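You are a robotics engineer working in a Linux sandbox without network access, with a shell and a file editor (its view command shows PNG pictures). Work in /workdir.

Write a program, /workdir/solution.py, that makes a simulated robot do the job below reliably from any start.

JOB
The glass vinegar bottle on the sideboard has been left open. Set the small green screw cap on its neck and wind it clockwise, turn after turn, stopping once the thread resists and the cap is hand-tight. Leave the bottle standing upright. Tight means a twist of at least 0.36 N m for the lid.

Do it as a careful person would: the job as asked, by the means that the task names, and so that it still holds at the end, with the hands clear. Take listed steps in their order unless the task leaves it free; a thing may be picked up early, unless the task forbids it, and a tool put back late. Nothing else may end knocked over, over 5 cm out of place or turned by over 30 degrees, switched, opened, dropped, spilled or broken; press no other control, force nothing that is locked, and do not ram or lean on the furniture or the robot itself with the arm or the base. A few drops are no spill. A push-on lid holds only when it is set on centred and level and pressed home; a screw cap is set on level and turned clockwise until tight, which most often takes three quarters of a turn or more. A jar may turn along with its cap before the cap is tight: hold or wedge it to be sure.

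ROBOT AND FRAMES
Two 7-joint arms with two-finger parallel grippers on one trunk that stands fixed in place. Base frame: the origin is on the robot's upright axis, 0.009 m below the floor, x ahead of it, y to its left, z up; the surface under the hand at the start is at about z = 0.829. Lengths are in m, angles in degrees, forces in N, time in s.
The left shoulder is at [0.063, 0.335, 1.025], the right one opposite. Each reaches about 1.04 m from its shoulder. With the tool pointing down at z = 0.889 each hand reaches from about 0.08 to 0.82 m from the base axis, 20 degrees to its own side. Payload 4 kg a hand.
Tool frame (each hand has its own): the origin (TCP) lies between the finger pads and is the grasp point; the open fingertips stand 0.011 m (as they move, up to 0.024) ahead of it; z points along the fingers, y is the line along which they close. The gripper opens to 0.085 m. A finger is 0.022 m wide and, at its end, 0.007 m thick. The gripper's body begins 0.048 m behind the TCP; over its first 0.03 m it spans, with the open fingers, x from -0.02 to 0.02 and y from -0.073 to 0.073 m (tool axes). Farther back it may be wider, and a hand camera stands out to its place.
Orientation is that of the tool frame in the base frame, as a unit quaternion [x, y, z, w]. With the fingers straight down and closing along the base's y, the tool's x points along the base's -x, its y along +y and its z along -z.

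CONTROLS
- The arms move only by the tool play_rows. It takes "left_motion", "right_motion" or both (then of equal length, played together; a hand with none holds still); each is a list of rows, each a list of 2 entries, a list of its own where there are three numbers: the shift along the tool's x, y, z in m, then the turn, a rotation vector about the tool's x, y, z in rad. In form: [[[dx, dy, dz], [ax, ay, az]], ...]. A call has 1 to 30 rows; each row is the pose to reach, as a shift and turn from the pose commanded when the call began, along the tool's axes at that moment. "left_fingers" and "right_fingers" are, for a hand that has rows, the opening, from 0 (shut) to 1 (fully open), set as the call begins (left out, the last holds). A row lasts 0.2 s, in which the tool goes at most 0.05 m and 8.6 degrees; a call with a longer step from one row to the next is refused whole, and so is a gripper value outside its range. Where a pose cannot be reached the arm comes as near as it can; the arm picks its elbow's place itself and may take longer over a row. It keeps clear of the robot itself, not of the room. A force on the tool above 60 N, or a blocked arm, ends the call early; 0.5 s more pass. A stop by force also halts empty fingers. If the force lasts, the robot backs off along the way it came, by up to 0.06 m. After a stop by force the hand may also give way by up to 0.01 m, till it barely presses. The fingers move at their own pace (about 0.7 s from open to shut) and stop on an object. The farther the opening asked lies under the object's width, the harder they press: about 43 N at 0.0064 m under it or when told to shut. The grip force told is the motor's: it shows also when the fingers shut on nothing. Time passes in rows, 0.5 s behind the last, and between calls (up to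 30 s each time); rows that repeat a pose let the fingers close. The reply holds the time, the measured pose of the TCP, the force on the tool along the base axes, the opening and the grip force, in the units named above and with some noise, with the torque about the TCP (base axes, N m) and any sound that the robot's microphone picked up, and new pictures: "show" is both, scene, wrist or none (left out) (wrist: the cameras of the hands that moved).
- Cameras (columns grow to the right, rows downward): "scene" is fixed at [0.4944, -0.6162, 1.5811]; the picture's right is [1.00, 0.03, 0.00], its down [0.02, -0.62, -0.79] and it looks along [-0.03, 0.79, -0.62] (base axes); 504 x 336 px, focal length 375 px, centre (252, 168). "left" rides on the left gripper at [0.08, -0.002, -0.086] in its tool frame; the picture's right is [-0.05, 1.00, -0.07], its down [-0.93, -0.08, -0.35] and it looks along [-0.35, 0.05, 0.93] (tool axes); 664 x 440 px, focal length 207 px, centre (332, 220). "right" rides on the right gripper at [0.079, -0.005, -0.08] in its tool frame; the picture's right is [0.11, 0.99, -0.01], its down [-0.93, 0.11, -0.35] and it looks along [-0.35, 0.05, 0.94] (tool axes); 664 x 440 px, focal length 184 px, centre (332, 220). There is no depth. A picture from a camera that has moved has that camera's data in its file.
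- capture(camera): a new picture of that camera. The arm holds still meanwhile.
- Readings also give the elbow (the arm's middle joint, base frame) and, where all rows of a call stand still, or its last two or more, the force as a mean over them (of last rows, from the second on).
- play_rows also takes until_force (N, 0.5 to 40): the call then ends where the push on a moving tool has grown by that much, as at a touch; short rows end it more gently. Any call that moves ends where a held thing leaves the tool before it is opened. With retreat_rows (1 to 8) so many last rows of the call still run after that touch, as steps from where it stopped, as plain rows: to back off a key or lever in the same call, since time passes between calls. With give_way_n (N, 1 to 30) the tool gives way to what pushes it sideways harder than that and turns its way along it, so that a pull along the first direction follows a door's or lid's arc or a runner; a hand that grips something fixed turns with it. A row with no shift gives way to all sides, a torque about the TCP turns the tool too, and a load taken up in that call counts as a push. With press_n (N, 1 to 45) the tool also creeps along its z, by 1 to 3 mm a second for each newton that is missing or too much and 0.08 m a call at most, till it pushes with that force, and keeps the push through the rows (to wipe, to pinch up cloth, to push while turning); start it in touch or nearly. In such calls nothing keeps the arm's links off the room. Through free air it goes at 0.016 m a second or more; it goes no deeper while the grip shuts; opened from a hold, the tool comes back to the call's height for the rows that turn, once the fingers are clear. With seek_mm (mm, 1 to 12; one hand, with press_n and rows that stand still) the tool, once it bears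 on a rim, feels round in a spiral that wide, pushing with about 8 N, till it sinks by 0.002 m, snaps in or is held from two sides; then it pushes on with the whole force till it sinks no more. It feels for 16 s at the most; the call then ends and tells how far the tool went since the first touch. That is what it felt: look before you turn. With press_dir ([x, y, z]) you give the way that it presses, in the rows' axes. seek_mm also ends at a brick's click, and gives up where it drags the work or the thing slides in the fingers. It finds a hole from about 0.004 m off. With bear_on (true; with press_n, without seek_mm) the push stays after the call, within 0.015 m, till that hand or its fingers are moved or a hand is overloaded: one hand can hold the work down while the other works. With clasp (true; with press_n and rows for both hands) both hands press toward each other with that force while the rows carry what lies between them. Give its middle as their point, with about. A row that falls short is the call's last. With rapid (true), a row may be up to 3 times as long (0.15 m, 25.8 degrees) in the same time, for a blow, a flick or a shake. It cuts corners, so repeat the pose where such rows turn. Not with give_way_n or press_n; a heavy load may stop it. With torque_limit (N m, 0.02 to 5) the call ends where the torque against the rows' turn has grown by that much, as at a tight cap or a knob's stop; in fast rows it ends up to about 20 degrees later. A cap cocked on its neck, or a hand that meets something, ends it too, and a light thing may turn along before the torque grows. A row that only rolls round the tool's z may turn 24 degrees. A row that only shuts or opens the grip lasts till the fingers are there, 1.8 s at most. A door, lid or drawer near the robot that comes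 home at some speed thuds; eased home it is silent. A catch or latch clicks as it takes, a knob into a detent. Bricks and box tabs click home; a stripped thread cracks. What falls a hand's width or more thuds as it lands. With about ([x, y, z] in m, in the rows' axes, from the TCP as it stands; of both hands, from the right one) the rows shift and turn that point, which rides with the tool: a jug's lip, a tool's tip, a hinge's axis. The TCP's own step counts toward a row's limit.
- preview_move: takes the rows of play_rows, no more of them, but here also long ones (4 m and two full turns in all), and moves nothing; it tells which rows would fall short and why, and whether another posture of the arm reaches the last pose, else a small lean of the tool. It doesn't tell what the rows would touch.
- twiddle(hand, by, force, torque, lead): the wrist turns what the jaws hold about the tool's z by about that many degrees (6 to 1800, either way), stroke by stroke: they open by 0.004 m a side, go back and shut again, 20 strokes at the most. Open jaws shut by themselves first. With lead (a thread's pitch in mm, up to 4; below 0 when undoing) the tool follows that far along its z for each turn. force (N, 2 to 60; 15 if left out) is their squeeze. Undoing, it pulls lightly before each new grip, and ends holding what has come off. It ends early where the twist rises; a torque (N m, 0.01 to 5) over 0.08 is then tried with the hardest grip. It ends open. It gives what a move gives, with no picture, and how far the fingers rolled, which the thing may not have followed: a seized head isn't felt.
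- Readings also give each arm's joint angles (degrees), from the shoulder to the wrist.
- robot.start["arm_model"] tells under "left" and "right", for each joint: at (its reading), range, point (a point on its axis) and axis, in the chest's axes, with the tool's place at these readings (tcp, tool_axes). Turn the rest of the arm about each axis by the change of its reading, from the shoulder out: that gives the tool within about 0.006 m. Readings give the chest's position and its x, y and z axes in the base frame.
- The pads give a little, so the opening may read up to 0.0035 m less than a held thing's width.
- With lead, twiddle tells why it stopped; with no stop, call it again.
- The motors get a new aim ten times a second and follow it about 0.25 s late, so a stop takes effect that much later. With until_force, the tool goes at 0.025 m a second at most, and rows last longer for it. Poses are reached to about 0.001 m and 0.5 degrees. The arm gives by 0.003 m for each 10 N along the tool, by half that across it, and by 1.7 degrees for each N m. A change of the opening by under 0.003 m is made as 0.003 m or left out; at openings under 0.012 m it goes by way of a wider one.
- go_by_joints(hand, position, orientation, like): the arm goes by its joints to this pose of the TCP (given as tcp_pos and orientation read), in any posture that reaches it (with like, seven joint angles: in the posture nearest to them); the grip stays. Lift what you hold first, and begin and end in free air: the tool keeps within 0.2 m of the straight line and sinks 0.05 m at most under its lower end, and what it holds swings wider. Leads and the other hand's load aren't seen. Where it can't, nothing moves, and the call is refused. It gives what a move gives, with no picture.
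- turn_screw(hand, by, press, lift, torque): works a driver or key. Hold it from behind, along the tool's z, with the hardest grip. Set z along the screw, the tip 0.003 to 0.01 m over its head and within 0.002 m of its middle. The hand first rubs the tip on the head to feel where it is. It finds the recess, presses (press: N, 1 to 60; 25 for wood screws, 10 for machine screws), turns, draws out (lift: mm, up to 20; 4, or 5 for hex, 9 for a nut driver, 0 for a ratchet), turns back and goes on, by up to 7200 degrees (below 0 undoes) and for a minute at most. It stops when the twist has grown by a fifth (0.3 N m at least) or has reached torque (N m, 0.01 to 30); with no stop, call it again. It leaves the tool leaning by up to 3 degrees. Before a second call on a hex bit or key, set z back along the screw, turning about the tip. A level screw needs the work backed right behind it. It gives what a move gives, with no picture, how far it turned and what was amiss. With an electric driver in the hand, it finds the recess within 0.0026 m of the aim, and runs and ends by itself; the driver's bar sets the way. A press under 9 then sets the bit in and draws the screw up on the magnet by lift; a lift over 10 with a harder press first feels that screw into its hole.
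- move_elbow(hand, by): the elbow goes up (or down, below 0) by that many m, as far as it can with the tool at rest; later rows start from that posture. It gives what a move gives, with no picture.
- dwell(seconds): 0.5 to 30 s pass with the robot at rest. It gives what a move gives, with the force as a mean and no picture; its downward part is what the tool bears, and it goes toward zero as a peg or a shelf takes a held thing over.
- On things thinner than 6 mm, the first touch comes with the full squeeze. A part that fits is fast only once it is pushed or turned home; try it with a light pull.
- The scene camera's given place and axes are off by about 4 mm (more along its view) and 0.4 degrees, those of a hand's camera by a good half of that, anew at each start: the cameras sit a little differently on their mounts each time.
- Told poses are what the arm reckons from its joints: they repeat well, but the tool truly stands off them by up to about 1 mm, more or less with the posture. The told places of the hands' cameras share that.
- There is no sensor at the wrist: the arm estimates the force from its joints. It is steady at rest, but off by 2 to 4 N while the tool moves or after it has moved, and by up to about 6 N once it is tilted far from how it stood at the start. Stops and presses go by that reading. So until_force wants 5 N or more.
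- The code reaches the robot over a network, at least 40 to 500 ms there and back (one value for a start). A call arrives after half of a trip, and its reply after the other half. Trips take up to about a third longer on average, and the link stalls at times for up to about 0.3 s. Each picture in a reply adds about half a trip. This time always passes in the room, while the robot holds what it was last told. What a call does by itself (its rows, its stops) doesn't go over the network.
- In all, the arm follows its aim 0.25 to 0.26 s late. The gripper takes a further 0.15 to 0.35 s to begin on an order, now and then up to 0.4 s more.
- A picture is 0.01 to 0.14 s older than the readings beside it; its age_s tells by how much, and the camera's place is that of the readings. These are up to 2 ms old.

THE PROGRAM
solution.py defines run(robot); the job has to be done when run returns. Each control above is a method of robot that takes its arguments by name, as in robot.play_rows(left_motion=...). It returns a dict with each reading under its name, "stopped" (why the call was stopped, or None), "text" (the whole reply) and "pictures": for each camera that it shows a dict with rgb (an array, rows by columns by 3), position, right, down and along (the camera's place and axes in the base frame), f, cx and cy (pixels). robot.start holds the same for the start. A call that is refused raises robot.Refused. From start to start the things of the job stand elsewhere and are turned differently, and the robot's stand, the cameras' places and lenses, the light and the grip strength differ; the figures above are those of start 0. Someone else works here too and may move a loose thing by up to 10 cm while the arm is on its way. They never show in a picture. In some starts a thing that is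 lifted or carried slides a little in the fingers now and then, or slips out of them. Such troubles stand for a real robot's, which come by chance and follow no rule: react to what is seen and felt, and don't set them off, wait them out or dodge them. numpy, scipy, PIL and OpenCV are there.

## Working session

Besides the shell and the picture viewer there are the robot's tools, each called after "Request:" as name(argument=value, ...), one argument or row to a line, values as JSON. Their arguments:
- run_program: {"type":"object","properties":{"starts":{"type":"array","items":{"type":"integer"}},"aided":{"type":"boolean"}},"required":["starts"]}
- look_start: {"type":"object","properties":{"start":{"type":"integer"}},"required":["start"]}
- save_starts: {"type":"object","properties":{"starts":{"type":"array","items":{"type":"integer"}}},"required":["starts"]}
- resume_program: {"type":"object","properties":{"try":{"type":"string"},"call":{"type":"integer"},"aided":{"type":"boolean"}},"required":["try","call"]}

Start 0 reads:
time_s: 0.0
left_tcp_pos: [0.3429, 0.1549, 1.1735]
left_orientation: [-0.001, 1.0, 0.0, 0.0]
left_wrist_force: [0.0, 0.0, 0.0]
left_ft_torque: [0.0, 0.0, 0.0]
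left_width: 0.0851
left_finger_force: 0.0
left_joint angles: [30.3, 2.9, -1.4, 80.2, 0.1, 97.0, 148.3]
left_elbow: [0.0809, 0.324, 1.4451]
right_tcp_pos: [0.3533, -0.1296, 1.1732]
right_orientation: [-0.001, 1.0, 0.0, 0.0]
right_wrist_force: [0.0, 0.0, 0.0]
right_ft_torque: [0.0, 0.0, 0.0]
right_width: 0.0851
right_finger_force: 0.1
right_joint angles: [33.1, 5.9, -1.2, 76.9, 0.1, 97.2, 145.8]
right_elbow: [0.099, -0.3111, 1.443]
chest position: [-0.0, -0.0002, 1.025]
chest axes: [[1.0, 0.0004, 0.0], [-0.0004, 1.0, 0.0], [0.0, 0.0, 1.0]]
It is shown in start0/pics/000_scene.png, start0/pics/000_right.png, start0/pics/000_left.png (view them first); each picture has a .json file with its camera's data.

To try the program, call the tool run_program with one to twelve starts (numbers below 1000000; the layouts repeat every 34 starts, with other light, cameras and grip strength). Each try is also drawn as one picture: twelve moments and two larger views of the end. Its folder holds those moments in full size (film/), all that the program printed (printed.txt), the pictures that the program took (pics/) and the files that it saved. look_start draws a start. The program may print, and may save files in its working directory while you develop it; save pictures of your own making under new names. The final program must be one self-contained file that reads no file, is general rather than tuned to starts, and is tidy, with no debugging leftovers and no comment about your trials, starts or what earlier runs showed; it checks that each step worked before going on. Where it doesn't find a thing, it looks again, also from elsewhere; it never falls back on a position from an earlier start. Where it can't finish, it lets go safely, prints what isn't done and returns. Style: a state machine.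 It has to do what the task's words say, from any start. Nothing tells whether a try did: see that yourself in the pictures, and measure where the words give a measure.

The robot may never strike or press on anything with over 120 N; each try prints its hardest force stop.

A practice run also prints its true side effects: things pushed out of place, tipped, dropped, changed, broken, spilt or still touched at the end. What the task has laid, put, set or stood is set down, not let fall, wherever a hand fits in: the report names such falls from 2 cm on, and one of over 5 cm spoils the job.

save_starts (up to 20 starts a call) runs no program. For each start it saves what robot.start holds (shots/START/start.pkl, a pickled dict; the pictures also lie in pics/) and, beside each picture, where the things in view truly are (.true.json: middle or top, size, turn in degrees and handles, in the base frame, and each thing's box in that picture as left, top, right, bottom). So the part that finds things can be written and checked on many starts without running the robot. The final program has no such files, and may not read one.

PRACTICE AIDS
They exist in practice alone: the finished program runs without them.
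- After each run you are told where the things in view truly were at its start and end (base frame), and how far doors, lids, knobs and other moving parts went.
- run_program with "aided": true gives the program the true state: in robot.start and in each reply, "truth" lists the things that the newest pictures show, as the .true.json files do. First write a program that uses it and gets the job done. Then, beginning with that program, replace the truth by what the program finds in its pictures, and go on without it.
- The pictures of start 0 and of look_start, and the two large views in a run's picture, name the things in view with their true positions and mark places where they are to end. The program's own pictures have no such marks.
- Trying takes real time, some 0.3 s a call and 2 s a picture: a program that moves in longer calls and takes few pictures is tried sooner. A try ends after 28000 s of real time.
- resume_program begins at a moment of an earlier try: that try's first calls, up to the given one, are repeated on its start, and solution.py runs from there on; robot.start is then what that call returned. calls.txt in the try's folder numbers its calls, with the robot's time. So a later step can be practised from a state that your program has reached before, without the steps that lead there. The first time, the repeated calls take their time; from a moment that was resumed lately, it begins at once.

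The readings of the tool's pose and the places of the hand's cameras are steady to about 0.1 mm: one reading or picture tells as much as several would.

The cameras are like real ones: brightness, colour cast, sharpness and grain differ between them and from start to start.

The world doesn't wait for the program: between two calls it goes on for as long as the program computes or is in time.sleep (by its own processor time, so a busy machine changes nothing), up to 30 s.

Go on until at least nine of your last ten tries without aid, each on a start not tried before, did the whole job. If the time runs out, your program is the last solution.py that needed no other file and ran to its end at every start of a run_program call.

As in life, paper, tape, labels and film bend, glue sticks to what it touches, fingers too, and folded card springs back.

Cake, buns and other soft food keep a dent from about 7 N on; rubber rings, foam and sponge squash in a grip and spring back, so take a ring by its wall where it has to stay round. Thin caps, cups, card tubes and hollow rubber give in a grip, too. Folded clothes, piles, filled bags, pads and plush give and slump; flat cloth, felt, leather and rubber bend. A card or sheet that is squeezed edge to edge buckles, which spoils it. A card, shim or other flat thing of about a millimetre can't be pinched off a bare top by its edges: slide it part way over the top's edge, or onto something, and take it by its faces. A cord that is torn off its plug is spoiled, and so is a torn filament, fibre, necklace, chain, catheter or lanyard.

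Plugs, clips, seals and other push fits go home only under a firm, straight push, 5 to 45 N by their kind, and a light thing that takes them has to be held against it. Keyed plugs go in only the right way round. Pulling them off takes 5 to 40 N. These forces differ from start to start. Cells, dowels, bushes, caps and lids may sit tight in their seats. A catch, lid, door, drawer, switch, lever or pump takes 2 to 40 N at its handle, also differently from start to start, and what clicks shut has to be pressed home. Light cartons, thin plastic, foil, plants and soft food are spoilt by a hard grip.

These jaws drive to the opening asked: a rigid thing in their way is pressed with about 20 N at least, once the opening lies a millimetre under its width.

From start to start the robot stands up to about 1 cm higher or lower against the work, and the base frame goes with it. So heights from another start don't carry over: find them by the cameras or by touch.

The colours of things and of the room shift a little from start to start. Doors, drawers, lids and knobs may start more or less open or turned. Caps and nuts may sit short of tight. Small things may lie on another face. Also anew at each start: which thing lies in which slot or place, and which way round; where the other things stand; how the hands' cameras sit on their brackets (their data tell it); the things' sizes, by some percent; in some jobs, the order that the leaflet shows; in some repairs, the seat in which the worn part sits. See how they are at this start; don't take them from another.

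```bash
cd /workdir; ls -laR . | head -50; cat start0/pics/*.json; nproc; python3 -c "import cv2, numpy, scipy; print(cv2.__version__, numpy.__version__, scipy.__version__)"
```

```text
.:
total 16
drwxr-xr-x  4 agent agent 4096 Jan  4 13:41 .
drwxr-xr-x 22 root  root  4096 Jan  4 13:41 ..
drwxr-xr-x  2 agent agent 4096 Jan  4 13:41 pics
drwxr-xr-x  3 agent agent 4096 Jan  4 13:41 start0

./pics:
total 8
drwxr-xr-x 2 agent agent 4096 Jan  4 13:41 .
drwxr-xr-x 4 agent agent 4096 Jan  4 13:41 ..

./start0:
total 12
drwxr-xr-x 3 agent agent 4096 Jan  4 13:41 .
drwxr-xr-x 4 agent agent 4096 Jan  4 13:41 ..
drwxr-xr-x 2 agent agent 4096 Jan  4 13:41 pics

./start0/pics:
total 1096
drwxr-xr-x 2 agent agent   4096 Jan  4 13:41 .
drwxr-xr-x 3 agent agent   4096 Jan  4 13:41 ..
-rw-r--r-- 1 agent agent    198 Jan  1  1970 000_left.json
-rw-r--r-- 1 agent agent 415826 Jan  1  1970 000_left.png
-rw-r--r-- 1 agent agent    199 Jan  1  1970 000_right.json
-rw-r--r-- 1 agent agent 414607 Jan  1  1970 000_right.png
-rw-r--r-- 1 agent agent    197 Jan  1  1970 000_scene.json
-rw-r--r-- 1 agent agent 265807 Jan  1  1970 000_scene.png
{"position": [0.2641, 0.1549, 1.2594], "right": [0.0525, 0.9961, 0.0713], "down": [0.9342, -0.0742, 0.3488], "along": [0.3528, 0.0483, -0.9345], "f": 206.9, "cx": 332.0, "cy": 220.0, "age_s": 0.039}{"position": [0.2754, -0.1339, 1.2538], "right": [-0.1157, 0.9933, 0.0054], "down": [0.9305, 0.1065, 0.3505], "along": [0.3476, 0.0456, -0.9365], "f": 184.0, "cx": 332.0, "cy": 220.0, "age_s": 0.053}{"position": [0.4944, -0.6162, 1.5811], "right": [0.9995, 0.0319, 0.0], "down": [0.0197, -0.618, -0.7859], "along": [-0.0251, 0.7855, -0.6183], "f": 374.9, "cx": 252.0, "cy": 168.0, "age_s": 0.099}2
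4.12.0 2.3.5 1.16.1
```

View /workdir/start0/pics/000_scene.png

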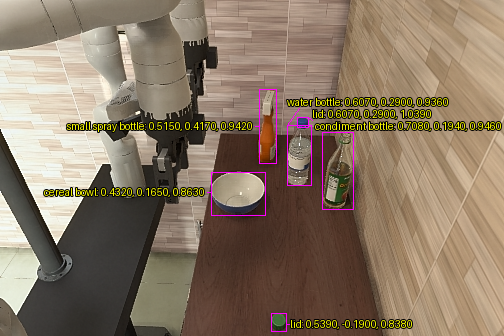

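View /workdir/start0/pics/000_right.png

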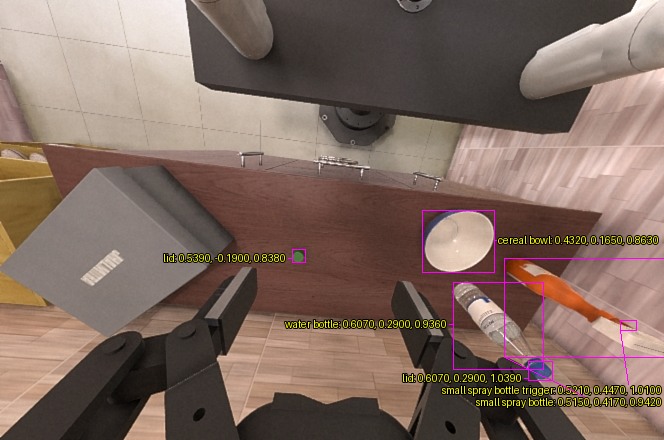

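View /workdir/start0/pics/000_left.png

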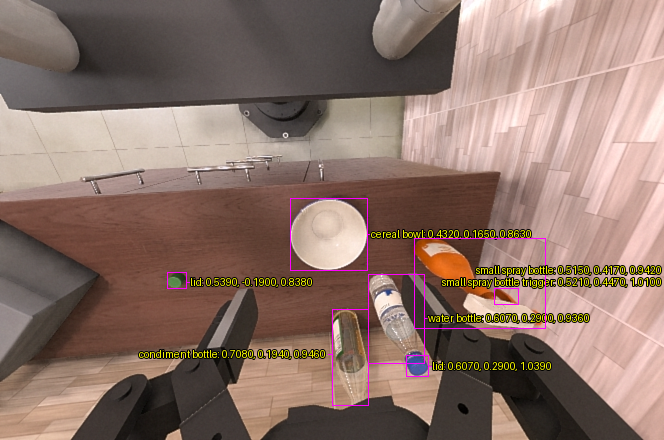

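Request:
save_starts(
  starts=[0,1,2,3,4,5,6,7,8,9,10,11,12,13,14,15,16,17,18,19],
)

```text
shots/0: start.pkl, pics/000_scene.true.json, pics/000_right.true.json, pics/000_left.true.json
shots/1: start.pkl, pics/000_scene.true.json, pics/000_right.true.json, pics/000_left.true.json
shots/2: start.pkl, pics/000_scene.true.json, pics/000_right.true.json, pics/000_left.true.json
shots/3: start.pkl, pics/000_scene.true.json, pics/000_right.true.json, pics/000_left.true.json
shots/4: start.pkl, pics/000_scene.true.json, pics/000_right.true.json, pics/000_left.true.json
shots/5: start.pkl, pics/000_scene.true.json, pics/000_right.true.json, pics/000_left.true.json
shots/6: start.pkl, pics/000_scene.true.json, pics/000_right.true.json, pics/000_left.true.json
shots/7: start.pkl, pics/000_scene.true.json, pics/000_right.true.json, pics/000_left.true.json
shots/8: start.pkl, pics/000_scene.true.json, pics/000_right.true.json, pics/000_left.true.json
shots/9: start.pkl, pics/000_scene.true.json, pics/000_right.true.json, pics/000_left.true.json
shots/10: start.pkl, pics/000_scene.true.json, pics/000_right.true.json, pics/000_left.true.json
shots/11: start.pkl, pics/000_scene.true.json, pics/000_right.true.json, pics/000_left.true.json
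shots/12: start.pkl, pics/000_scene.true.json, pics/000_right.true.json, pics/000_left.true.json
shots/13: start.pkl, pics/000_scene.true.json, pics/000_right.true.json, pics/000_left.true.json
shots/14: start.pkl, pics/000_scene.true.json, pics/000_right.true.json, pics/000_left.true.json
shots/15: start.pkl, pics/000_scene.true.json, pics/000_right.true.json, pics/000_left.true.json
shots/16: start.pkl, pics/000_scene.true.json, pics/000_right.true.json, pics/000_left.true.json
shots/17: start.pkl, pics/000_scene.true.json, pics/000_right.true.json, pics/000_left.true.json
shots/18: start.pkl, pics/000_scene.true.json, pics/000_right.true.json, pics/000_left.true.json
shots/19: start.pkl, pics/000_scene.true.json, pics/000_right.true.json, pics/000_left.true.json
```

```bash
cd /workdir; ls shots/0 shots/0/pics; cat shots/0/pics/000_scene.true.json; echo; python3 -c "
import pickle
d=pickle.load(open('shots/0/start.pkl','rb'))
for k,v in d.items():
    if k=='pictures':
        for c,p in v.items(): print(c,{a:(b.shape if a=='rgb' else b) for a,b in p.items()})
    else: print(k,repr(v))
"
```

```text
shots/0:
pics
start.pkl

shots/0/pics:
000_left.json
000_left.png
000_left.true.json
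000_right.json
000_right.png
000_right.true.json
000_scene.json
000_scene.png
000_scene.true.json
{"time_s": 0.0, "things": [{"name": "condiment bottle", "centre": [0.708, 0.194, 0.946], "size": [0.066, 0.066, 0.233], "yaw": 53.0, "tilt": 0, "foot_top_z": [0.829, 1.062], "box": [322, 132, 353, 209]}, {"name": "lid", "centre": [0.607, 0.29, 1.039], "size": [0.032, 0.032, 0.013], "yaw": 95.0, "tilt": 0, "foot_top_z": [1.033, 1.046], "box": [297, 117, 308, 127]}, {"name": "cereal bowl", "centre": [0.432, 0.165, 0.863], "size": [0.15, 0.148, 0.068], "yaw": 131.0, "tilt": 0, "foot_top_z": [0.829, 0.897], "box": [211, 172, 265, 215]}, {"name": "small spray bottle trigger", "centre": [0.521, 0.447, 1.01], "handles": [[0.522, 0.454, 1.004]], "moves": "turns", "axis": [-0.98, 0.18, 0.0], "pivot": [0.52, 0.443, 1.032], "now": -0.0, "shut_open": [0.0, 20.0]}, {"name": "lid", "centre": [0.539, -0.19, 0.838], "size": [0.032, 0.032, 0.018], "yaw": 90.0, "tilt": 0, "foot_top_z": [0.829, 0.847], "box": [271, 313, 286, 331]}, {"name": "water bottle", "centre": [0.607, 0.29, 0.936], "size": [0.064, 0.064, 0.213], "yaw": 95.0, "tilt": 0, "foot_top_z": [0.829, 1.042], "box": [287, 125, 311, 185]}, {"name": "small spray bottle", "centre": [0.515, 0.417, 0.942], "size": [0.099, 0.052, 0.225], "yaw": -100.0, "tilt": 0, "foot_top_z": [0.829, 1.054], "box": [259, 89, 276, 163]}]}
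stopped None
text 'time_s: 0.0\nleft_tcp_pos: [0.3429, 0.1549, 1.1735]\nleft_orientation: [-0.001, 1.0, 0.0, 0.0]\nleft_wrist_force: [0.0, 0.0, 0.0]\nleft_ft_torque: [0.0, 0.0, 0.0]\nleft_width: 0.0851\nleft_finger_force: 0.0\nleft_joint angles: [30.3, 2.9, -1.4, 80.2, 0.1, 97.0, 148.3]\nleft_elbow: [0.0809, 0.324, 1.4451]\nright_tcp_pos: [0.3533, -0.1296, 1.1732]\nright_orientation: [-0.001, 1.0, 0.0, 0.0]\nright_wrist_force: [0.0, 0.0, 0.0]\nright_ft_torque: [0.0, 0.0, 0.0]\nright_width: 0.0851\nright_finger_force: 0.1\nright_joint angles: [33.1, 5.9, -1.2, 76.9, 0.1, 97.2, 145.8]\nright_elbow: [0.099, -0.3111, 1.443]\nchest position: [-0.0, -0.0002, 1.025]\nchest axes: [[1.0, 0.0004, 0.0], [-0.0004, 1.0, 0.0], [0.0, 0.0, 1.0]]'
time_s 0.0
left_tcp_pos [0.3429, 0.1549, 1.1735]
left_orientation [-0.001, 1.0, 0.0, 0.0]
left_wrist_force [0.0, 0.0, 0.0]
left_ft_torque [0.0, 0.0, 0.0]
left_width 0.0851
left_finger_force 0.0
left_joint angles [30.3, 2.9, -1.4, 80.2, 0.1, 97.0, 148.3]
left_elbow [0.0809, 0.324, 1.4451]
right_tcp_pos [0.3533, -0.1296, 1.1732]
right_orientation [-0.001, 1.0, 0.0, 0.0]
right_wrist_force [0.0, 0.0, 0.0]
right_ft_torque [0.0, 0.0, 0.0]
right_width 0.0851
right_finger_force 0.1
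right_joint angles [33.1, 5.9, -1.2, 76.9, 0.1, 97.2, 145.8]
right_elbow [0.099, -0.3111, 1.443]
chest position [-0.0, -0.0002, 1.025]
chest axes [[1.0, 0.0004, 0.0], [-0.0004, 1.0, 0.0], [0.0, 0.0, 1.0]]
scene {'position': array([ 0.4944, -0.6162,  1.5811]), 'right': array([0.9995, 0.0319, 0.    ]), 'down': array([ 0.0197, -0.618 , -0.7859]), 'along': array([-0.0251,  0.7855, -0.6183]), 'f': 374.9, 'cx': 252.0, 'cy': 168.0, 'age_s': 0.099, 'rgb': (336, 504, 3)}
right {'position': array([ 0.2754, -0.1339,  1.2538]), 'right': array([-0.1157,  0.9933,  0.0054]), 'down': array([0.9305, 0.1065, 0.3505]), 'along': array([ 0.3476,  0.0456, -0.9365]), 'f': 184.0, 'cx': 332.0, 'cy': 220.0, 'age_s': 0.053, 'rgb': (440, 664, 3)}
left {'position': array([0.2641, 0.1549, 1.2594]), 'right': array([0.0525, 0.9961, 0.0713]), 'down': array([ 0.9342, -0.0742,  0.3488]), 'along': array([ 0.3528,  0.0483, -0.9345]), 'f': 206.9, 'cx': 332.0, 'cy': 220.0, 'age_s': 0.039, 'rgb': (440, 664, 3)}
arm_model {'left': {'at': [30.27, 2.89, -1.36, 80.18, 0.05, 96.95, 148.33], 'range': [[-175.0, 175.0], [-126.0, 126.0], [-175.0, 175.0], [2.0, 145.0], [-175.0, 175.0], [-117.0, 117.0], [-175.0, 175.0]], 'point': [[0.06, 0.33, -0.1284], [0.0627, 0.3346, 0.0], [0.0751, 0.3348, 0.2101], [0.0809, 0.324, 0.4202], [0.2538, 0.2101, 0.4454], [0.3432, 0.1549, 0.4582], [0.343, 0.1547, 0.2907]], 'axis': [[0.0, 0.0, -1.0], [0.504, 0.8637, 0.0], [0.0435, -0.0254, 0.9987], [0.5243, 0.8515, -0.0012], [0.8454, -0.5204, 0.1207], [0.5242, 0.8516, -0.0003], [-0.0004, -0.0001, -1.0]], 'slides': [False, False, False, False, False, False, False], 'tcp': [0.343, 0.1547, 0.1487], 'tool_axes': [[-1.0, -0.001, 0.0004], [-0.001, 1.0, -0.0001], [-0.0004, -0.0001, -1.0]]}, 'right': {'at': [33.11, 5.93, -1.18, 76.88, 0.13, 97.21, 145.77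], 'range': [[-175.0, 175.0], [-126.0, 126.0], [-175.0, 175.0], [2.0, 145.0], [-175.0, 175.0], [-117.0, 117.0], [-175.0, 175.0]], 'point': [[0.06, -0.33, -0.1284], [0.0629, -0.3345, 0.0], [0.0846, -0.328, 0.2093], [0.0992, -0.3108, 0.4185], [0.2665, -0.1891, 0.4446], [0.3533, -0.1298, 0.4579], [0.3531, -0.1297, 0.2904]], 'axis': [[0.0, 0.0, 1.0], [-0.5463, 0.8376, 0.0], [-0.0865, -0.0564, -0.9947], [-0.5633, 0.8262, 0.0021], [-0.8199, -0.5587, -0.1252], [-0.5631, 0.8264, -0.0002], [0.0002, 0.0003, 1.0]], 'slides': [False, False, False, False, False, False, False], 'tcp': [0.3531, -0.1298, 0.1484], 'tool_axes': [[-1.0, -0.0007, 0.0002], [-0.0007, 1.0, -0.0003], [-0.0002, -0.0003, -1.0]]}}
```

```bash
cd /workdir; mkdir -p dev; cat > dev/mont.py <<'E'
import pickle,sys,numpy as np,cv2
def mont(ims,cols,name):
    while len(ims)%cols: ims.append(np.zeros_like(ims[0]))
    cv2.imwrite(name,np.vstack([np.hstack(ims[i:i+cols]) for i in range(0,len(ims),cols)])[:,:,::-1])
if __name__=='__main__':
    cam=sys.argv[1]; cols=int(sys.argv[2]); ims=[]
    for s in sys.argv[4:]:
        d=pickle.load(open(f'shots/{s}/start.pkl','rb'))
        im=d['pictures'][cam]['rgb'].copy()
        cv2.putText(im,s,(5,20),0,0.7,(255,255,0),2)
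        ims.append(im)
    mont(ims,cols,sys.argv[3])
E
python3 dev/mont.py scene 3 dev/m1.png 0 1 2 3 4 5 6 7 8;python3 dev/mont.py scene 3 dev/m2.png 9 10 11 12 13 14 15 16 17 18 19
```

```text
(no output)
```

View /workdir/dev/m1.png

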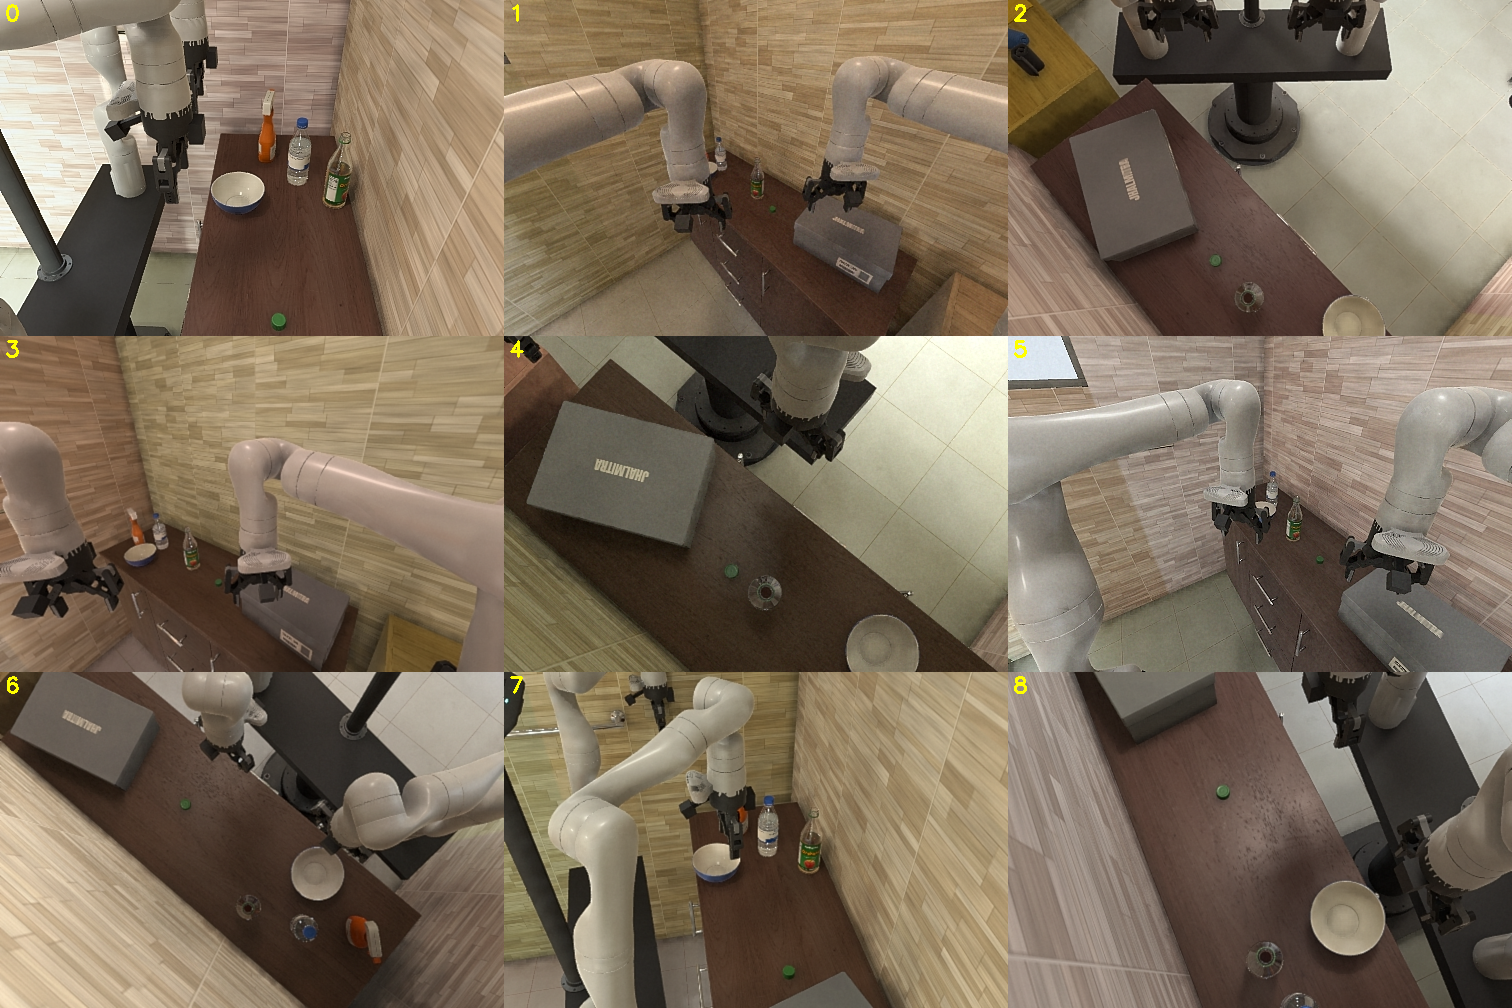

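View /workdir/dev/m2.png

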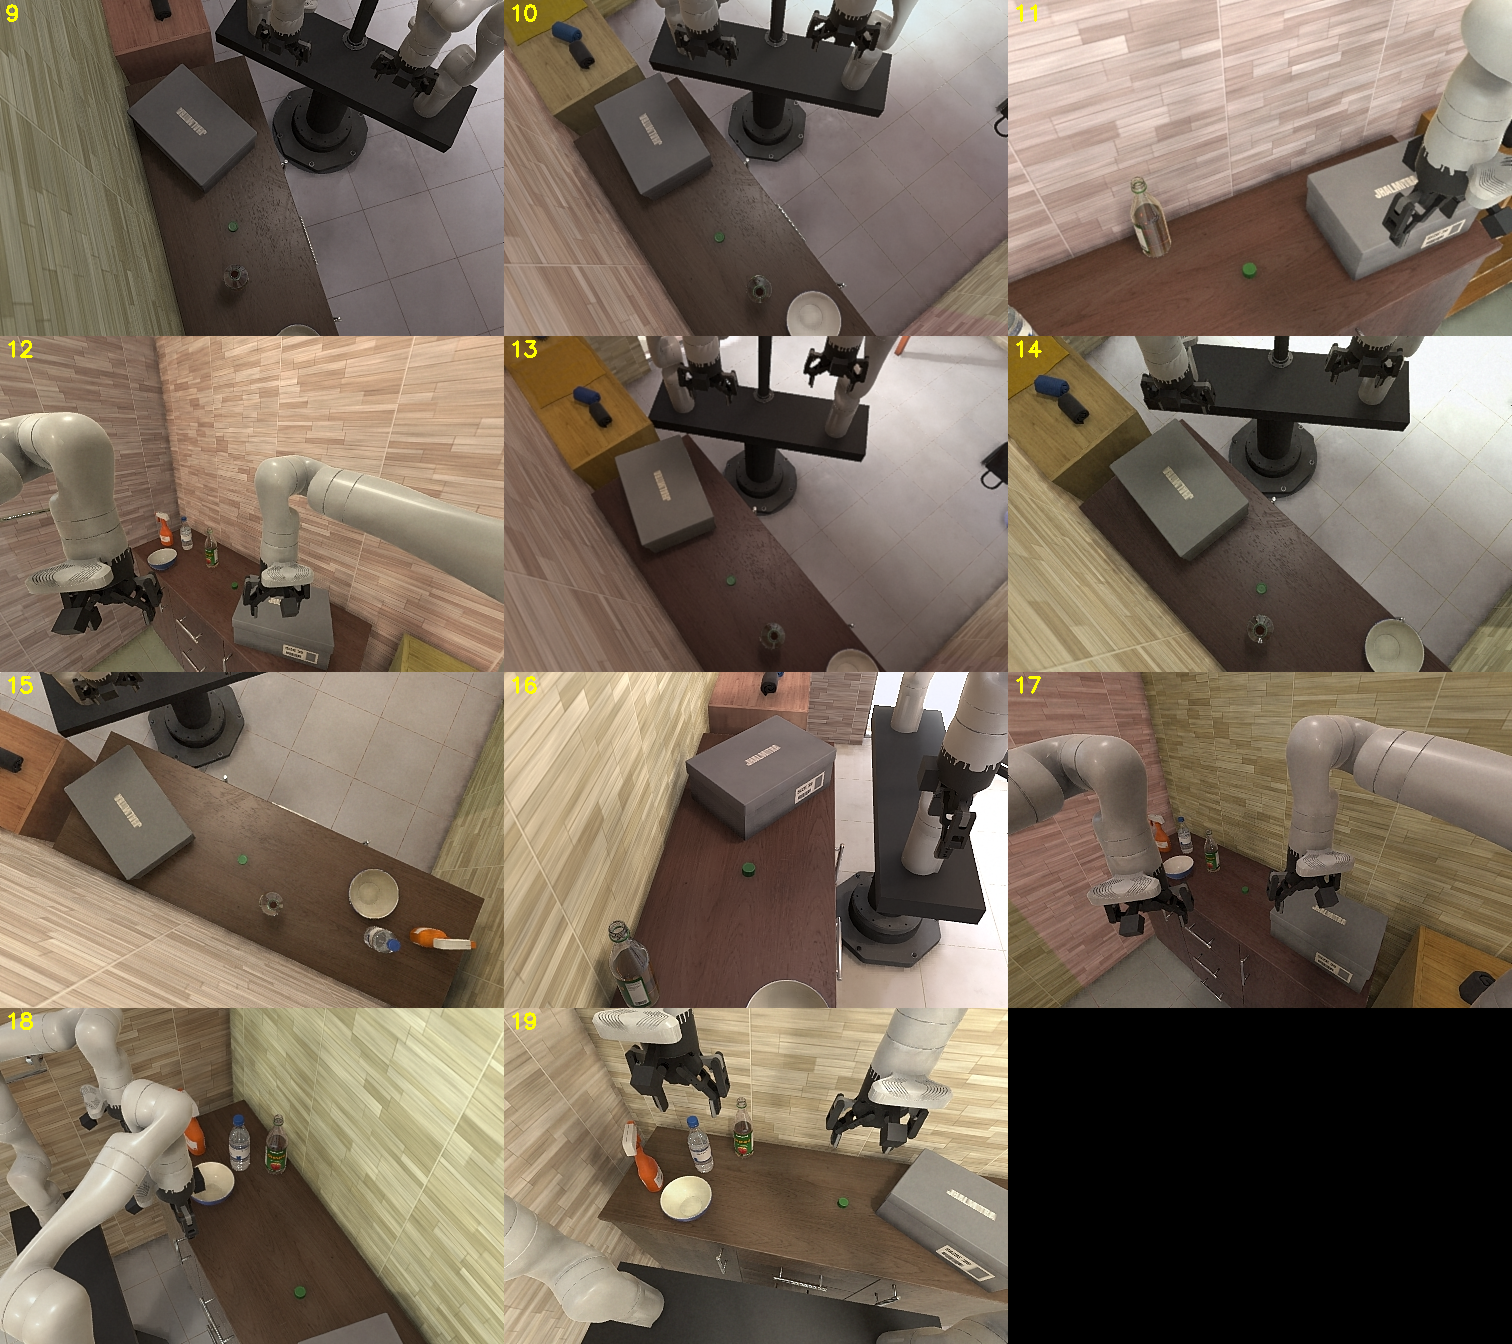

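```bash
cd /workdir; cat > dev/lay.py <<'E'
import json,sys,glob,pickle
def truth(s):
    out={}
    for c in ('scene','left','right'):
        for t in json.load(open(f'/workdir/shots/{s}/pics/000_{c}.true.json'))['things']:
            if 'size' not in t: continue
            k=(t['name'],tuple(t['centre']))
            out.setdefault(k,dict(t,cams=[]))['cams'].append(c[0])
    return list(out.values())
if __name__=='__main__':
  for s in sys.argv[1:]:
    d=pickle.load(open(f'shots/{s}/start.pkl','rb'))
    print('==',s,d['left_tcp_pos'],d['right_tcp_pos'],d['chest position'],d['pictures']['scene']['position'],[d['pictures'][c]['f'] for c in ('scene','left','right')])
    for t in sorted(truth(s),key=lambda t:t['name']):
        print('   ',t['name'],t['centre'],t['size'],t['yaw'],t['tilt'],t['foot_top_z'],''.join(t['cams']))
E
python3 dev/lay.py $(seq 0 19)
```

```text
== 0 [0.3429, 0.1549, 1.1735] [0.3533, -0.1296, 1.1732] [-0.0, -0.0002, 1.025] [ 0.4944 -0.6162  1.5811] [374.9, 206.9, 184.0]
    cereal bowl [0.432, 0.165, 0.863] [0.15, 0.148, 0.068] 131.0 0 [0.829, 0.897] slr
    condiment bottle [0.708, 0.194, 0.946] [0.066, 0.066, 0.233] 53.0 0 [0.829, 1.062] slr
    lid [0.607, 0.29, 1.039] [0.032, 0.032, 0.013] 95.0 0 [1.033, 1.046] slr
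    lid [0.539, -0.19, 0.838] [0.032, 0.032, 0.018] 90.0 0 [0.829, 0.847] slr
    small spray bottle [0.515, 0.417, 0.942] [0.099, 0.052, 0.225] -100.0 0 [0.829, 1.054] slr
    water bottle [0.607, 0.29, 0.936] [0.064, 0.064, 0.213] 95.0 0 [0.829, 1.042] slr
== 1 [0.3583, 0.1135, 1.1615] [0.4115, -0.2054, 1.1626] [0.0, -0.0001, 1.0248] [ 0.0345 -0.0029  1.5273] [201.6, 205.5, 211.0]
    box lid [0.545, -0.365, 0.925] [0.329, 0.229, 0.036] -130.0 0 [0.907, 0.943] slr
    condiment bottle [0.867, -0.036, 0.934] [0.066, 0.066, 0.233] -110.0 0 [0.818, 1.051] slr
    shoe box [0.545, -0.365, 0.878] [0.321, 0.221, 0.121] -130.0 0 [0.818, 0.939] slr
== 2 [0.3479, 0.143, 1.1823] [0.3499, -0.1391, 1.1906] [-0.0, -0.0002, 1.0248] [ 0.8426 -0.0045  1.8528] [383.2, 201.5, 204.6]
    box lid [0.579, -0.313, 0.921] [0.329, 0.229, 0.036] -160.0 0 [0.903, 0.939] slr
    condiment bottle [0.863, -0.021, 0.93] [0.066, 0.066, 0.233] 95.0 0 [0.814, 1.047] slr
    shoe box [0.579, -0.313, 0.874] [0.321, 0.221, 0.121] -160.0 0 [0.814, 0.935] slr
== 3 [0.3714, 0.2715, 1.1881] [0.3685, -0.0744, 1.1578] [0.0, 0.0001, 1.0247] [ 0.0363 -0.0139  1.5396] [204.9, 197.2, 188.5]
    box lid [0.556, -0.242, 0.921] [0.329, 0.229, 0.036] -138.0 0 [0.903, 0.939] slr
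    condiment bottle [0.911, 0.169, 0.93] [0.066, 0.066, 0.233] -71.0 0 [0.814, 1.047] slr
    shoe box [0.556, -0.242, 0.874] [0.321, 0.221, 0.121] -138.0 0 [0.814, 0.935] slr
== 4 [0.2978, 0.4545, 1.2029] [0.4595, 0.0004, 1.1614] [0.0, 0.0001, 1.0249] [0.512  0.5645 1.8453] [461.6, 182.8, 203.8]
    box lid [0.504, 0.2, 0.924] [0.329, 0.229, 0.036] -64.0 0 [0.907, 0.942] slr
    condiment bottle [0.497, 0.58, 0.934] [0.066, 0.066, 0.233] 166.0 0 [0.817, 1.05] slr
    lid [0.508, 0.496, 0.826] [0.032, 0.032, 0.018] 91.0 0 [0.817, 0.835] slr
    rolled socks [0.544, -0.284, 0.9] [0.085, 0.07, 0.059] -6.0 90 [0.857, 0.942] slr
    shoe box [0.504, 0.2, 0.878] [0.321, 0.221, 0.121] -64.0 0 [0.817, 0.938] slr
== 5 [0.4054, 0.2168, 1.1586] [0.3647, -0.0921, 1.1583] [0.0002, 0.0, 1.0246] [0.0288 0.0297 1.525 ] [214.8, 203.2, 202.4]
    box lid [0.48, -0.27, 0.922] [0.329, 0.229, 0.036] -128.0 0 [0.904, 0.94] slr
    condiment bottle [0.821, 0.147, 0.931] [0.066, 0.066, 0.233] -50.0 0 [0.814, 1.047] slr
    shoe box [0.48, -0.27, 0.875] [0.321, 0.221, 0.121] -128.0 0 [0.814, 0.935] slr
== 6 [0.3267, 0.1882, 1.2259] [0.3606, -0.1074, 1.1904] [-0.0001, -0.0001, 1.0248] [0.5232 0.1437 2.1785] [461.6, 196.1, 192.7]
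    cereal bowl [0.369, 0.245, 0.847] [0.15, 0.148, 0.068] 139.0 0 [0.813, 0.881] slr
    condiment bottle [0.57, 0.177, 0.929] [0.066, 0.066, 0.233] 109.0 0 [0.813, 1.046] slr
    lid [0.501, 0.324, 1.023] [0.032, 0.032, 0.013] 134.0 0 [1.016, 1.029] slr
    lid [0.503, -0.166, 0.822] [0.032, 0.032, 0.018] 96.0 0 [0.813, 0.831] slr
    small spray bottle [0.402, 0.448, 0.925] [0.099, 0.052, 0.225] -128.0 0 [0.813, 1.037] slr
    water bottle [0.501, 0.324, 0.919] [0.064, 0.064, 0.213] 134.0 0 [0.813, 1.026] slr
== 7 [0.2987, 0.5858, 1.1652] [0.3644, -0.0937, 1.2126] [-0.0001, -0.0001, 1.0248] [ 0.2082 -0.8336  1.8424] [461.6, 190.9, 186.0]
    condiment bottle [0.674, 0.16, 0.938] [0.066, 0.066, 0.233] -18.0 0 [0.821, 1.054] slr
    lid [0.481, -0.198, 0.83] [0.032, 0.032, 0.018] 84.0 0 [0.821, 0.839] slr
    lid [0.572, 0.275, 1.031] [0.032, 0.032, 0.013] 39.0 0 [1.025, 1.038] slr
    small spray bottle [0.512, 0.409, 0.934] [0.099, 0.052, 0.225] -122.0 0 [0.821, 1.046] slr
== 8 [0.3376, 0.1645, 1.1979] [0.3543, -0.1266, 1.1721] [-0.0, -0.0002, 1.0247] [0.5821 0.2246 1.8124] [461.6, 205.7, 207.6]
    cereal bowl [0.377, 0.159, 0.862] [0.15, 0.148, 0.068] 109.0 0 [0.828, 0.896] slr
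    condiment bottle [0.559, 0.191, 0.944] [0.066, 0.066, 0.233] -1.0 0 [0.828, 1.061] slr
    lid [0.525, 0.297, 1.038] [0.032, 0.032, 0.013] 70.0 0 [1.031, 1.044] slr
    lid [0.539, -0.197, 0.837] [0.032, 0.032, 0.018] 97.0 0 [0.828, 0.846] slr
    small spray bottle [0.445, 0.413, 0.94] [0.099, 0.052, 0.225] -103.0 0 [0.828, 1.053] slr
    water bottle [0.525, 0.297, 0.934] [0.064, 0.064, 0.213] 70.0 0 [0.828, 1.041] slr
== 9 [0.3302, 0.1783, 1.218] [0.3599, -0.1108, 1.1634] [0.0, 0.0, 1.0248] [0.9477 0.1224 2.216 ] [461.6, 190.5, 179.8]
    box lid [0.569, -0.29, 0.926] [0.329, 0.229, 0.036] -106.0 0 [0.908, 0.944] slr
    condiment bottle [0.896, 0.046, 0.936] [0.066, 0.066, 0.233] 133.0 0 [0.819, 1.052] slr
    shoe box [0.569, -0.29, 0.88] [0.321, 0.221, 0.121] -106.0 0 [0.819, 0.94] slr
== 10 [0.3221, 0.1948, 1.2356] [0.3638, -0.0966, 1.1649] [0.0001, 0.0002, 1.0247] [0.8183 0.1266 1.8797] [335.2, 201.5, 226.6]
    box lid [0.506, -0.274, 0.928] [0.329, 0.229, 0.036] -135.0 0 [0.91, 0.946] slr
    condiment bottle [0.872, 0.149, 0.937] [0.066, 0.066, 0.233] 5.0 0 [0.821, 1.054] slr
    shoe box [0.506, -0.274, 0.881] [0.321, 0.221, 0.121] -135.0 0 [0.821, 0.941] slr
== 11 [0.3142, 0.3355, 1.2202] [0.4585, 0.0347, 1.1606] [0.0, 0.0, 1.0249] [0.12   0.7064 1.7279] [461.6, 223.9, 200.4]
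    box lid [0.526, 0.111, 0.923] [0.329, 0.229, 0.036] -97.0 0 [0.905, 0.941] slr
    condiment bottle [0.744, 0.616, 0.932] [0.066, 0.066, 0.233] 112.0 0 [0.816, 1.049] slr
    rolled socks [0.531, -0.313, 0.898] [0.085, 0.07, 0.059] -12.0 90 [0.856, 0.941] slr
    shoe box [0.526, 0.111, 0.876] [0.321, 0.221, 0.121] -97.0 0 [0.816, 0.937] slr
== 12 [0.3254, 0.189, 1.2153] [0.36, -0.1097, 1.1572] [0.0001, -0.0, 1.0249] [ 0.0372 -0.0124  1.5444] [194.5, 201.4, 223.3]
    box lid [0.561, -0.203, 0.92] [0.329, 0.229, 0.036] -113.0 0 [0.902, 0.938] slr
    condiment bottle [0.975, 0.092, 0.929] [0.066, 0.066, 0.233] -122.0 0 [0.813, 1.046] slr
    shoe box [0.561, -0.203, 0.873] [0.321, 0.221, 0.121] -113.0 0 [0.813, 0.933] slr
== 13 [0.2998, 0.2276, 1.234] [0.3698, -0.0691, 1.2045] [0.0001, -0.0, 1.0249] [0.9041 0.1536 1.8714] [320.9, 197.5, 214.7]
    box lid [0.533, -0.225, 0.926] [0.329, 0.229, 0.036] -145.0 0 [0.908, 0.943] slr
    condiment bottle [0.904, 0.198, 0.935] [0.066, 0.066, 0.233] 126.0 0 [0.818, 1.051] slr
    shoe box [0.533, -0.225, 0.879] [0.321, 0.221, 0.121] -145.0 0 [0.818, 0.939] slr
== 14 [0.3336, 0.1739, 1.1861] [0.4169, -0.1934, 1.1571] [0.0001, 0.0, 1.0248] [0.8317 0.015  1.8673] [368.6, 190.8, 197.8]
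    box lid [0.523, -0.239, 0.92] [0.329, 0.229, 0.036] -134.0 0 [0.902, 0.938] slr
    condiment bottle [0.87, 0.018, 0.929] [0.066, 0.066, 0.233] 32.0 0 [0.813, 1.046] slr
    shoe box [0.523, -0.239, 0.873] [0.321, 0.221, 0.121] -134.0 0 [0.813, 0.934] slr
== 15 [0.3436, 0.1528, 1.1663] [0.3379, -0.1652, 1.2254] [0.0, 0.0001, 1.0246] [ 0.8653 -0.0144  2.2742] [461.6, 195.2, 223.7]
    box lid [0.548, -0.278, 0.93] [0.329, 0.229, 0.036] -163.0 0 [0.912, 0.947] slr
    condiment bottle [0.933, 0.029, 0.939] [0.066, 0.066, 0.233] 45.0 0 [0.822, 1.055] slr
    shoe box [0.548, -0.278, 0.883] [0.321, 0.221, 0.121] -163.0 0 [0.822, 0.943] slr
== 16 [0.1675, 0.6632, 1.1738] [0.4588, 0.0275, 1.1738] [-0.0, -0.0, 1.0249] [0.3665 1.1929 1.6652] [461.6, 224.3, 192.3]
    box lid [0.5, 0.218, 0.937] [0.329, 0.229, 0.036] -128.0 0 [0.919, 0.955] slr
    cereal bowl [0.358, 0.872, 0.864] [0.15, 0.148, 0.068] 137.0 0 [0.83, 0.898] slr
    condiment bottle [0.634, 0.838, 0.946] [0.066, 0.066, 0.233] 117.0 0 [0.83, 1.063] slr
    rolled socks [0.541, -0.27, 0.9] [0.085, 0.07, 0.059] 92.0 0 [0.87, 0.929] slr
    shoe box [0.5, 0.218, 0.89] [0.321, 0.221, 0.121] -128.0 0 [0.83, 0.951] slr
== 17 [0.3577, 0.1171, 1.1563] [0.3337, -0.1744, 1.1767] [-0.0, -0.0, 1.0249] [ 0.033  -0.0189  1.5289] [214.5, 206.8, 221.1]
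    box lid [0.471, -0.352, 0.92] [0.329, 0.229, 0.036] -139.0 0 [0.902, 0.938] slr
    condiment bottle [0.958, 0.031, 0.929] [0.066, 0.066, 0.233] -120.0 0 [0.812, 1.045] slr
    shoe box [0.471, -0.352, 0.873] [0.321, 0.221, 0.121] -139.0 0 [0.812, 0.933] slr
== 18 [0.3387, 0.164, 1.1971] [0.3646, -0.0927, 1.2115] [-0.0001, 0.0001, 1.0248] [ 0.2849 -0.6048  2.0125] [461.6, 209.1, 199.3]
    cereal bowl [0.518, 0.195, 0.855] [0.15, 0.148, 0.068] 36.0 0 [0.821, 0.889] slr
    condiment bottle [0.747, 0.204, 0.937] [0.066, 0.066, 0.233] -27.0 0 [0.821, 1.054] slr
    lid [0.648, 0.266, 1.031] [0.032, 0.032, 0.013] 150.0 0 [1.024, 1.037] slr
    small spray bottle [0.541, 0.403, 0.933] [0.099, 0.052, 0.225] -80.0 0 [0.821, 1.045] slr
    water bottle [0.648, 0.266, 0.927] [0.064, 0.064, 0.213] 150.0 0 [0.821, 1.034] slr
== 19 [0.3288, 0.1834, 1.2292] [0.3534, -0.1284, 1.1645] [0.0, -0.0002, 1.0248] [0.0168 0.0119 1.4955] [239.0, 201.6, 226.0]
    box lid [0.406, -0.486, 0.928] [0.329, 0.229, 0.036] -125.0 0 [0.91, 0.945] slr
    cereal bowl [0.34, 0.276, 0.854] [0.15, 0.148, 0.068] 34.0 0 [0.82, 0.888] slr
    condiment bottle [0.593, 0.153, 0.937] [0.066, 0.066, 0.233] -88.0 0 [0.82, 1.053] slr
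    lid [0.506, 0.279, 1.03] [0.032, 0.032, 0.013] 71.0 0 [1.024, 1.037] slr
    lid [0.426, -0.195, 0.829] [0.032, 0.032, 0.018] 87.0 0 [0.82, 0.838] slr
    small spray bottle [0.42, 0.427, 0.933] [0.099, 0.052, 0.225] -161.0 0 [0.82, 1.045] slr
    water bottle [0.506, 0.279, 0.927] [0.064, 0.064, 0.213] 71.0 0 [0.82, 1.033] slr
```

Request:
save_starts(
  starts=[20,21,22,23,24,25,26,27,28,29,30,31,32,33,34,35,36,37,38,39],
)

```text
shots/20: start.pkl, pics/000_scene.true.json, pics/000_right.true.json, pics/000_left.true.json
shots/21: start.pkl, pics/000_scene.true.json, pics/000_right.true.json, pics/000_left.true.json
shots/22: start.pkl, pics/000_scene.true.json, pics/000_right.true.json, pics/000_left.true.json
shots/23: start.pkl, pics/000_scene.true.json, pics/000_right.true.json, pics/000_left.true.json
shots/24: start.pkl, pics/000_scene.true.json, pics/000_right.true.json, pics/000_left.true.json
shots/25: start.pkl, pics/000_scene.true.json, pics/000_right.true.json, pics/000_left.true.json
shots/26: start.pkl, pics/000_scene.true.json, pics/000_right.true.json, pics/000_left.true.json
shots/27: start.pkl, pics/000_scene.true.json, pics/000_right.true.json, pics/000_left.true.json
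shots/28: start.pkl, pics/000_scene.true.json, pics/000_right.true.json, pics/000_left.true.json
shots/29: start.pkl, pics/000_scene.true.json, pics/000_right.true.json, pics/000_left.true.json
shots/30: start.pkl, pics/000_scene.true.json, pics/000_right.true.json, pics/000_left.true.json
shots/31: start.pkl, pics/000_scene.true.json, pics/000_right.true.json, pics/000_left.true.json
shots/32: start.pkl, pics/000_scene.true.json, pics/000_right.true.json, pics/000_left.true.json
shots/33: start.pkl, pics/000_scene.true.json, pics/000_right.true.json, pics/000_left.true.json
shots/34: start.pkl, pics/000_scene.true.json, pics/000_right.true.json, pics/000_left.true.json
shots/35: start.pkl, pics/000_scene.true.json, pics/000_right.true.json, pics/000_left.true.json
shots/36: start.pkl, pics/000_scene.true.json, pics/000_right.true.json, pics/000_left.true.json
shots/37: start.pkl, pics/000_scene.true.json, pics/000_right.true.json, pics/000_left.true.json
shots/38: start.pkl, pics/000_scene.true.json, pics/000_right.true.json, pics/000_left.true.json
shots/39: start.pkl, pics/000_scene.true.json, pics/000_right.true.json, pics/000_left.true.json
```

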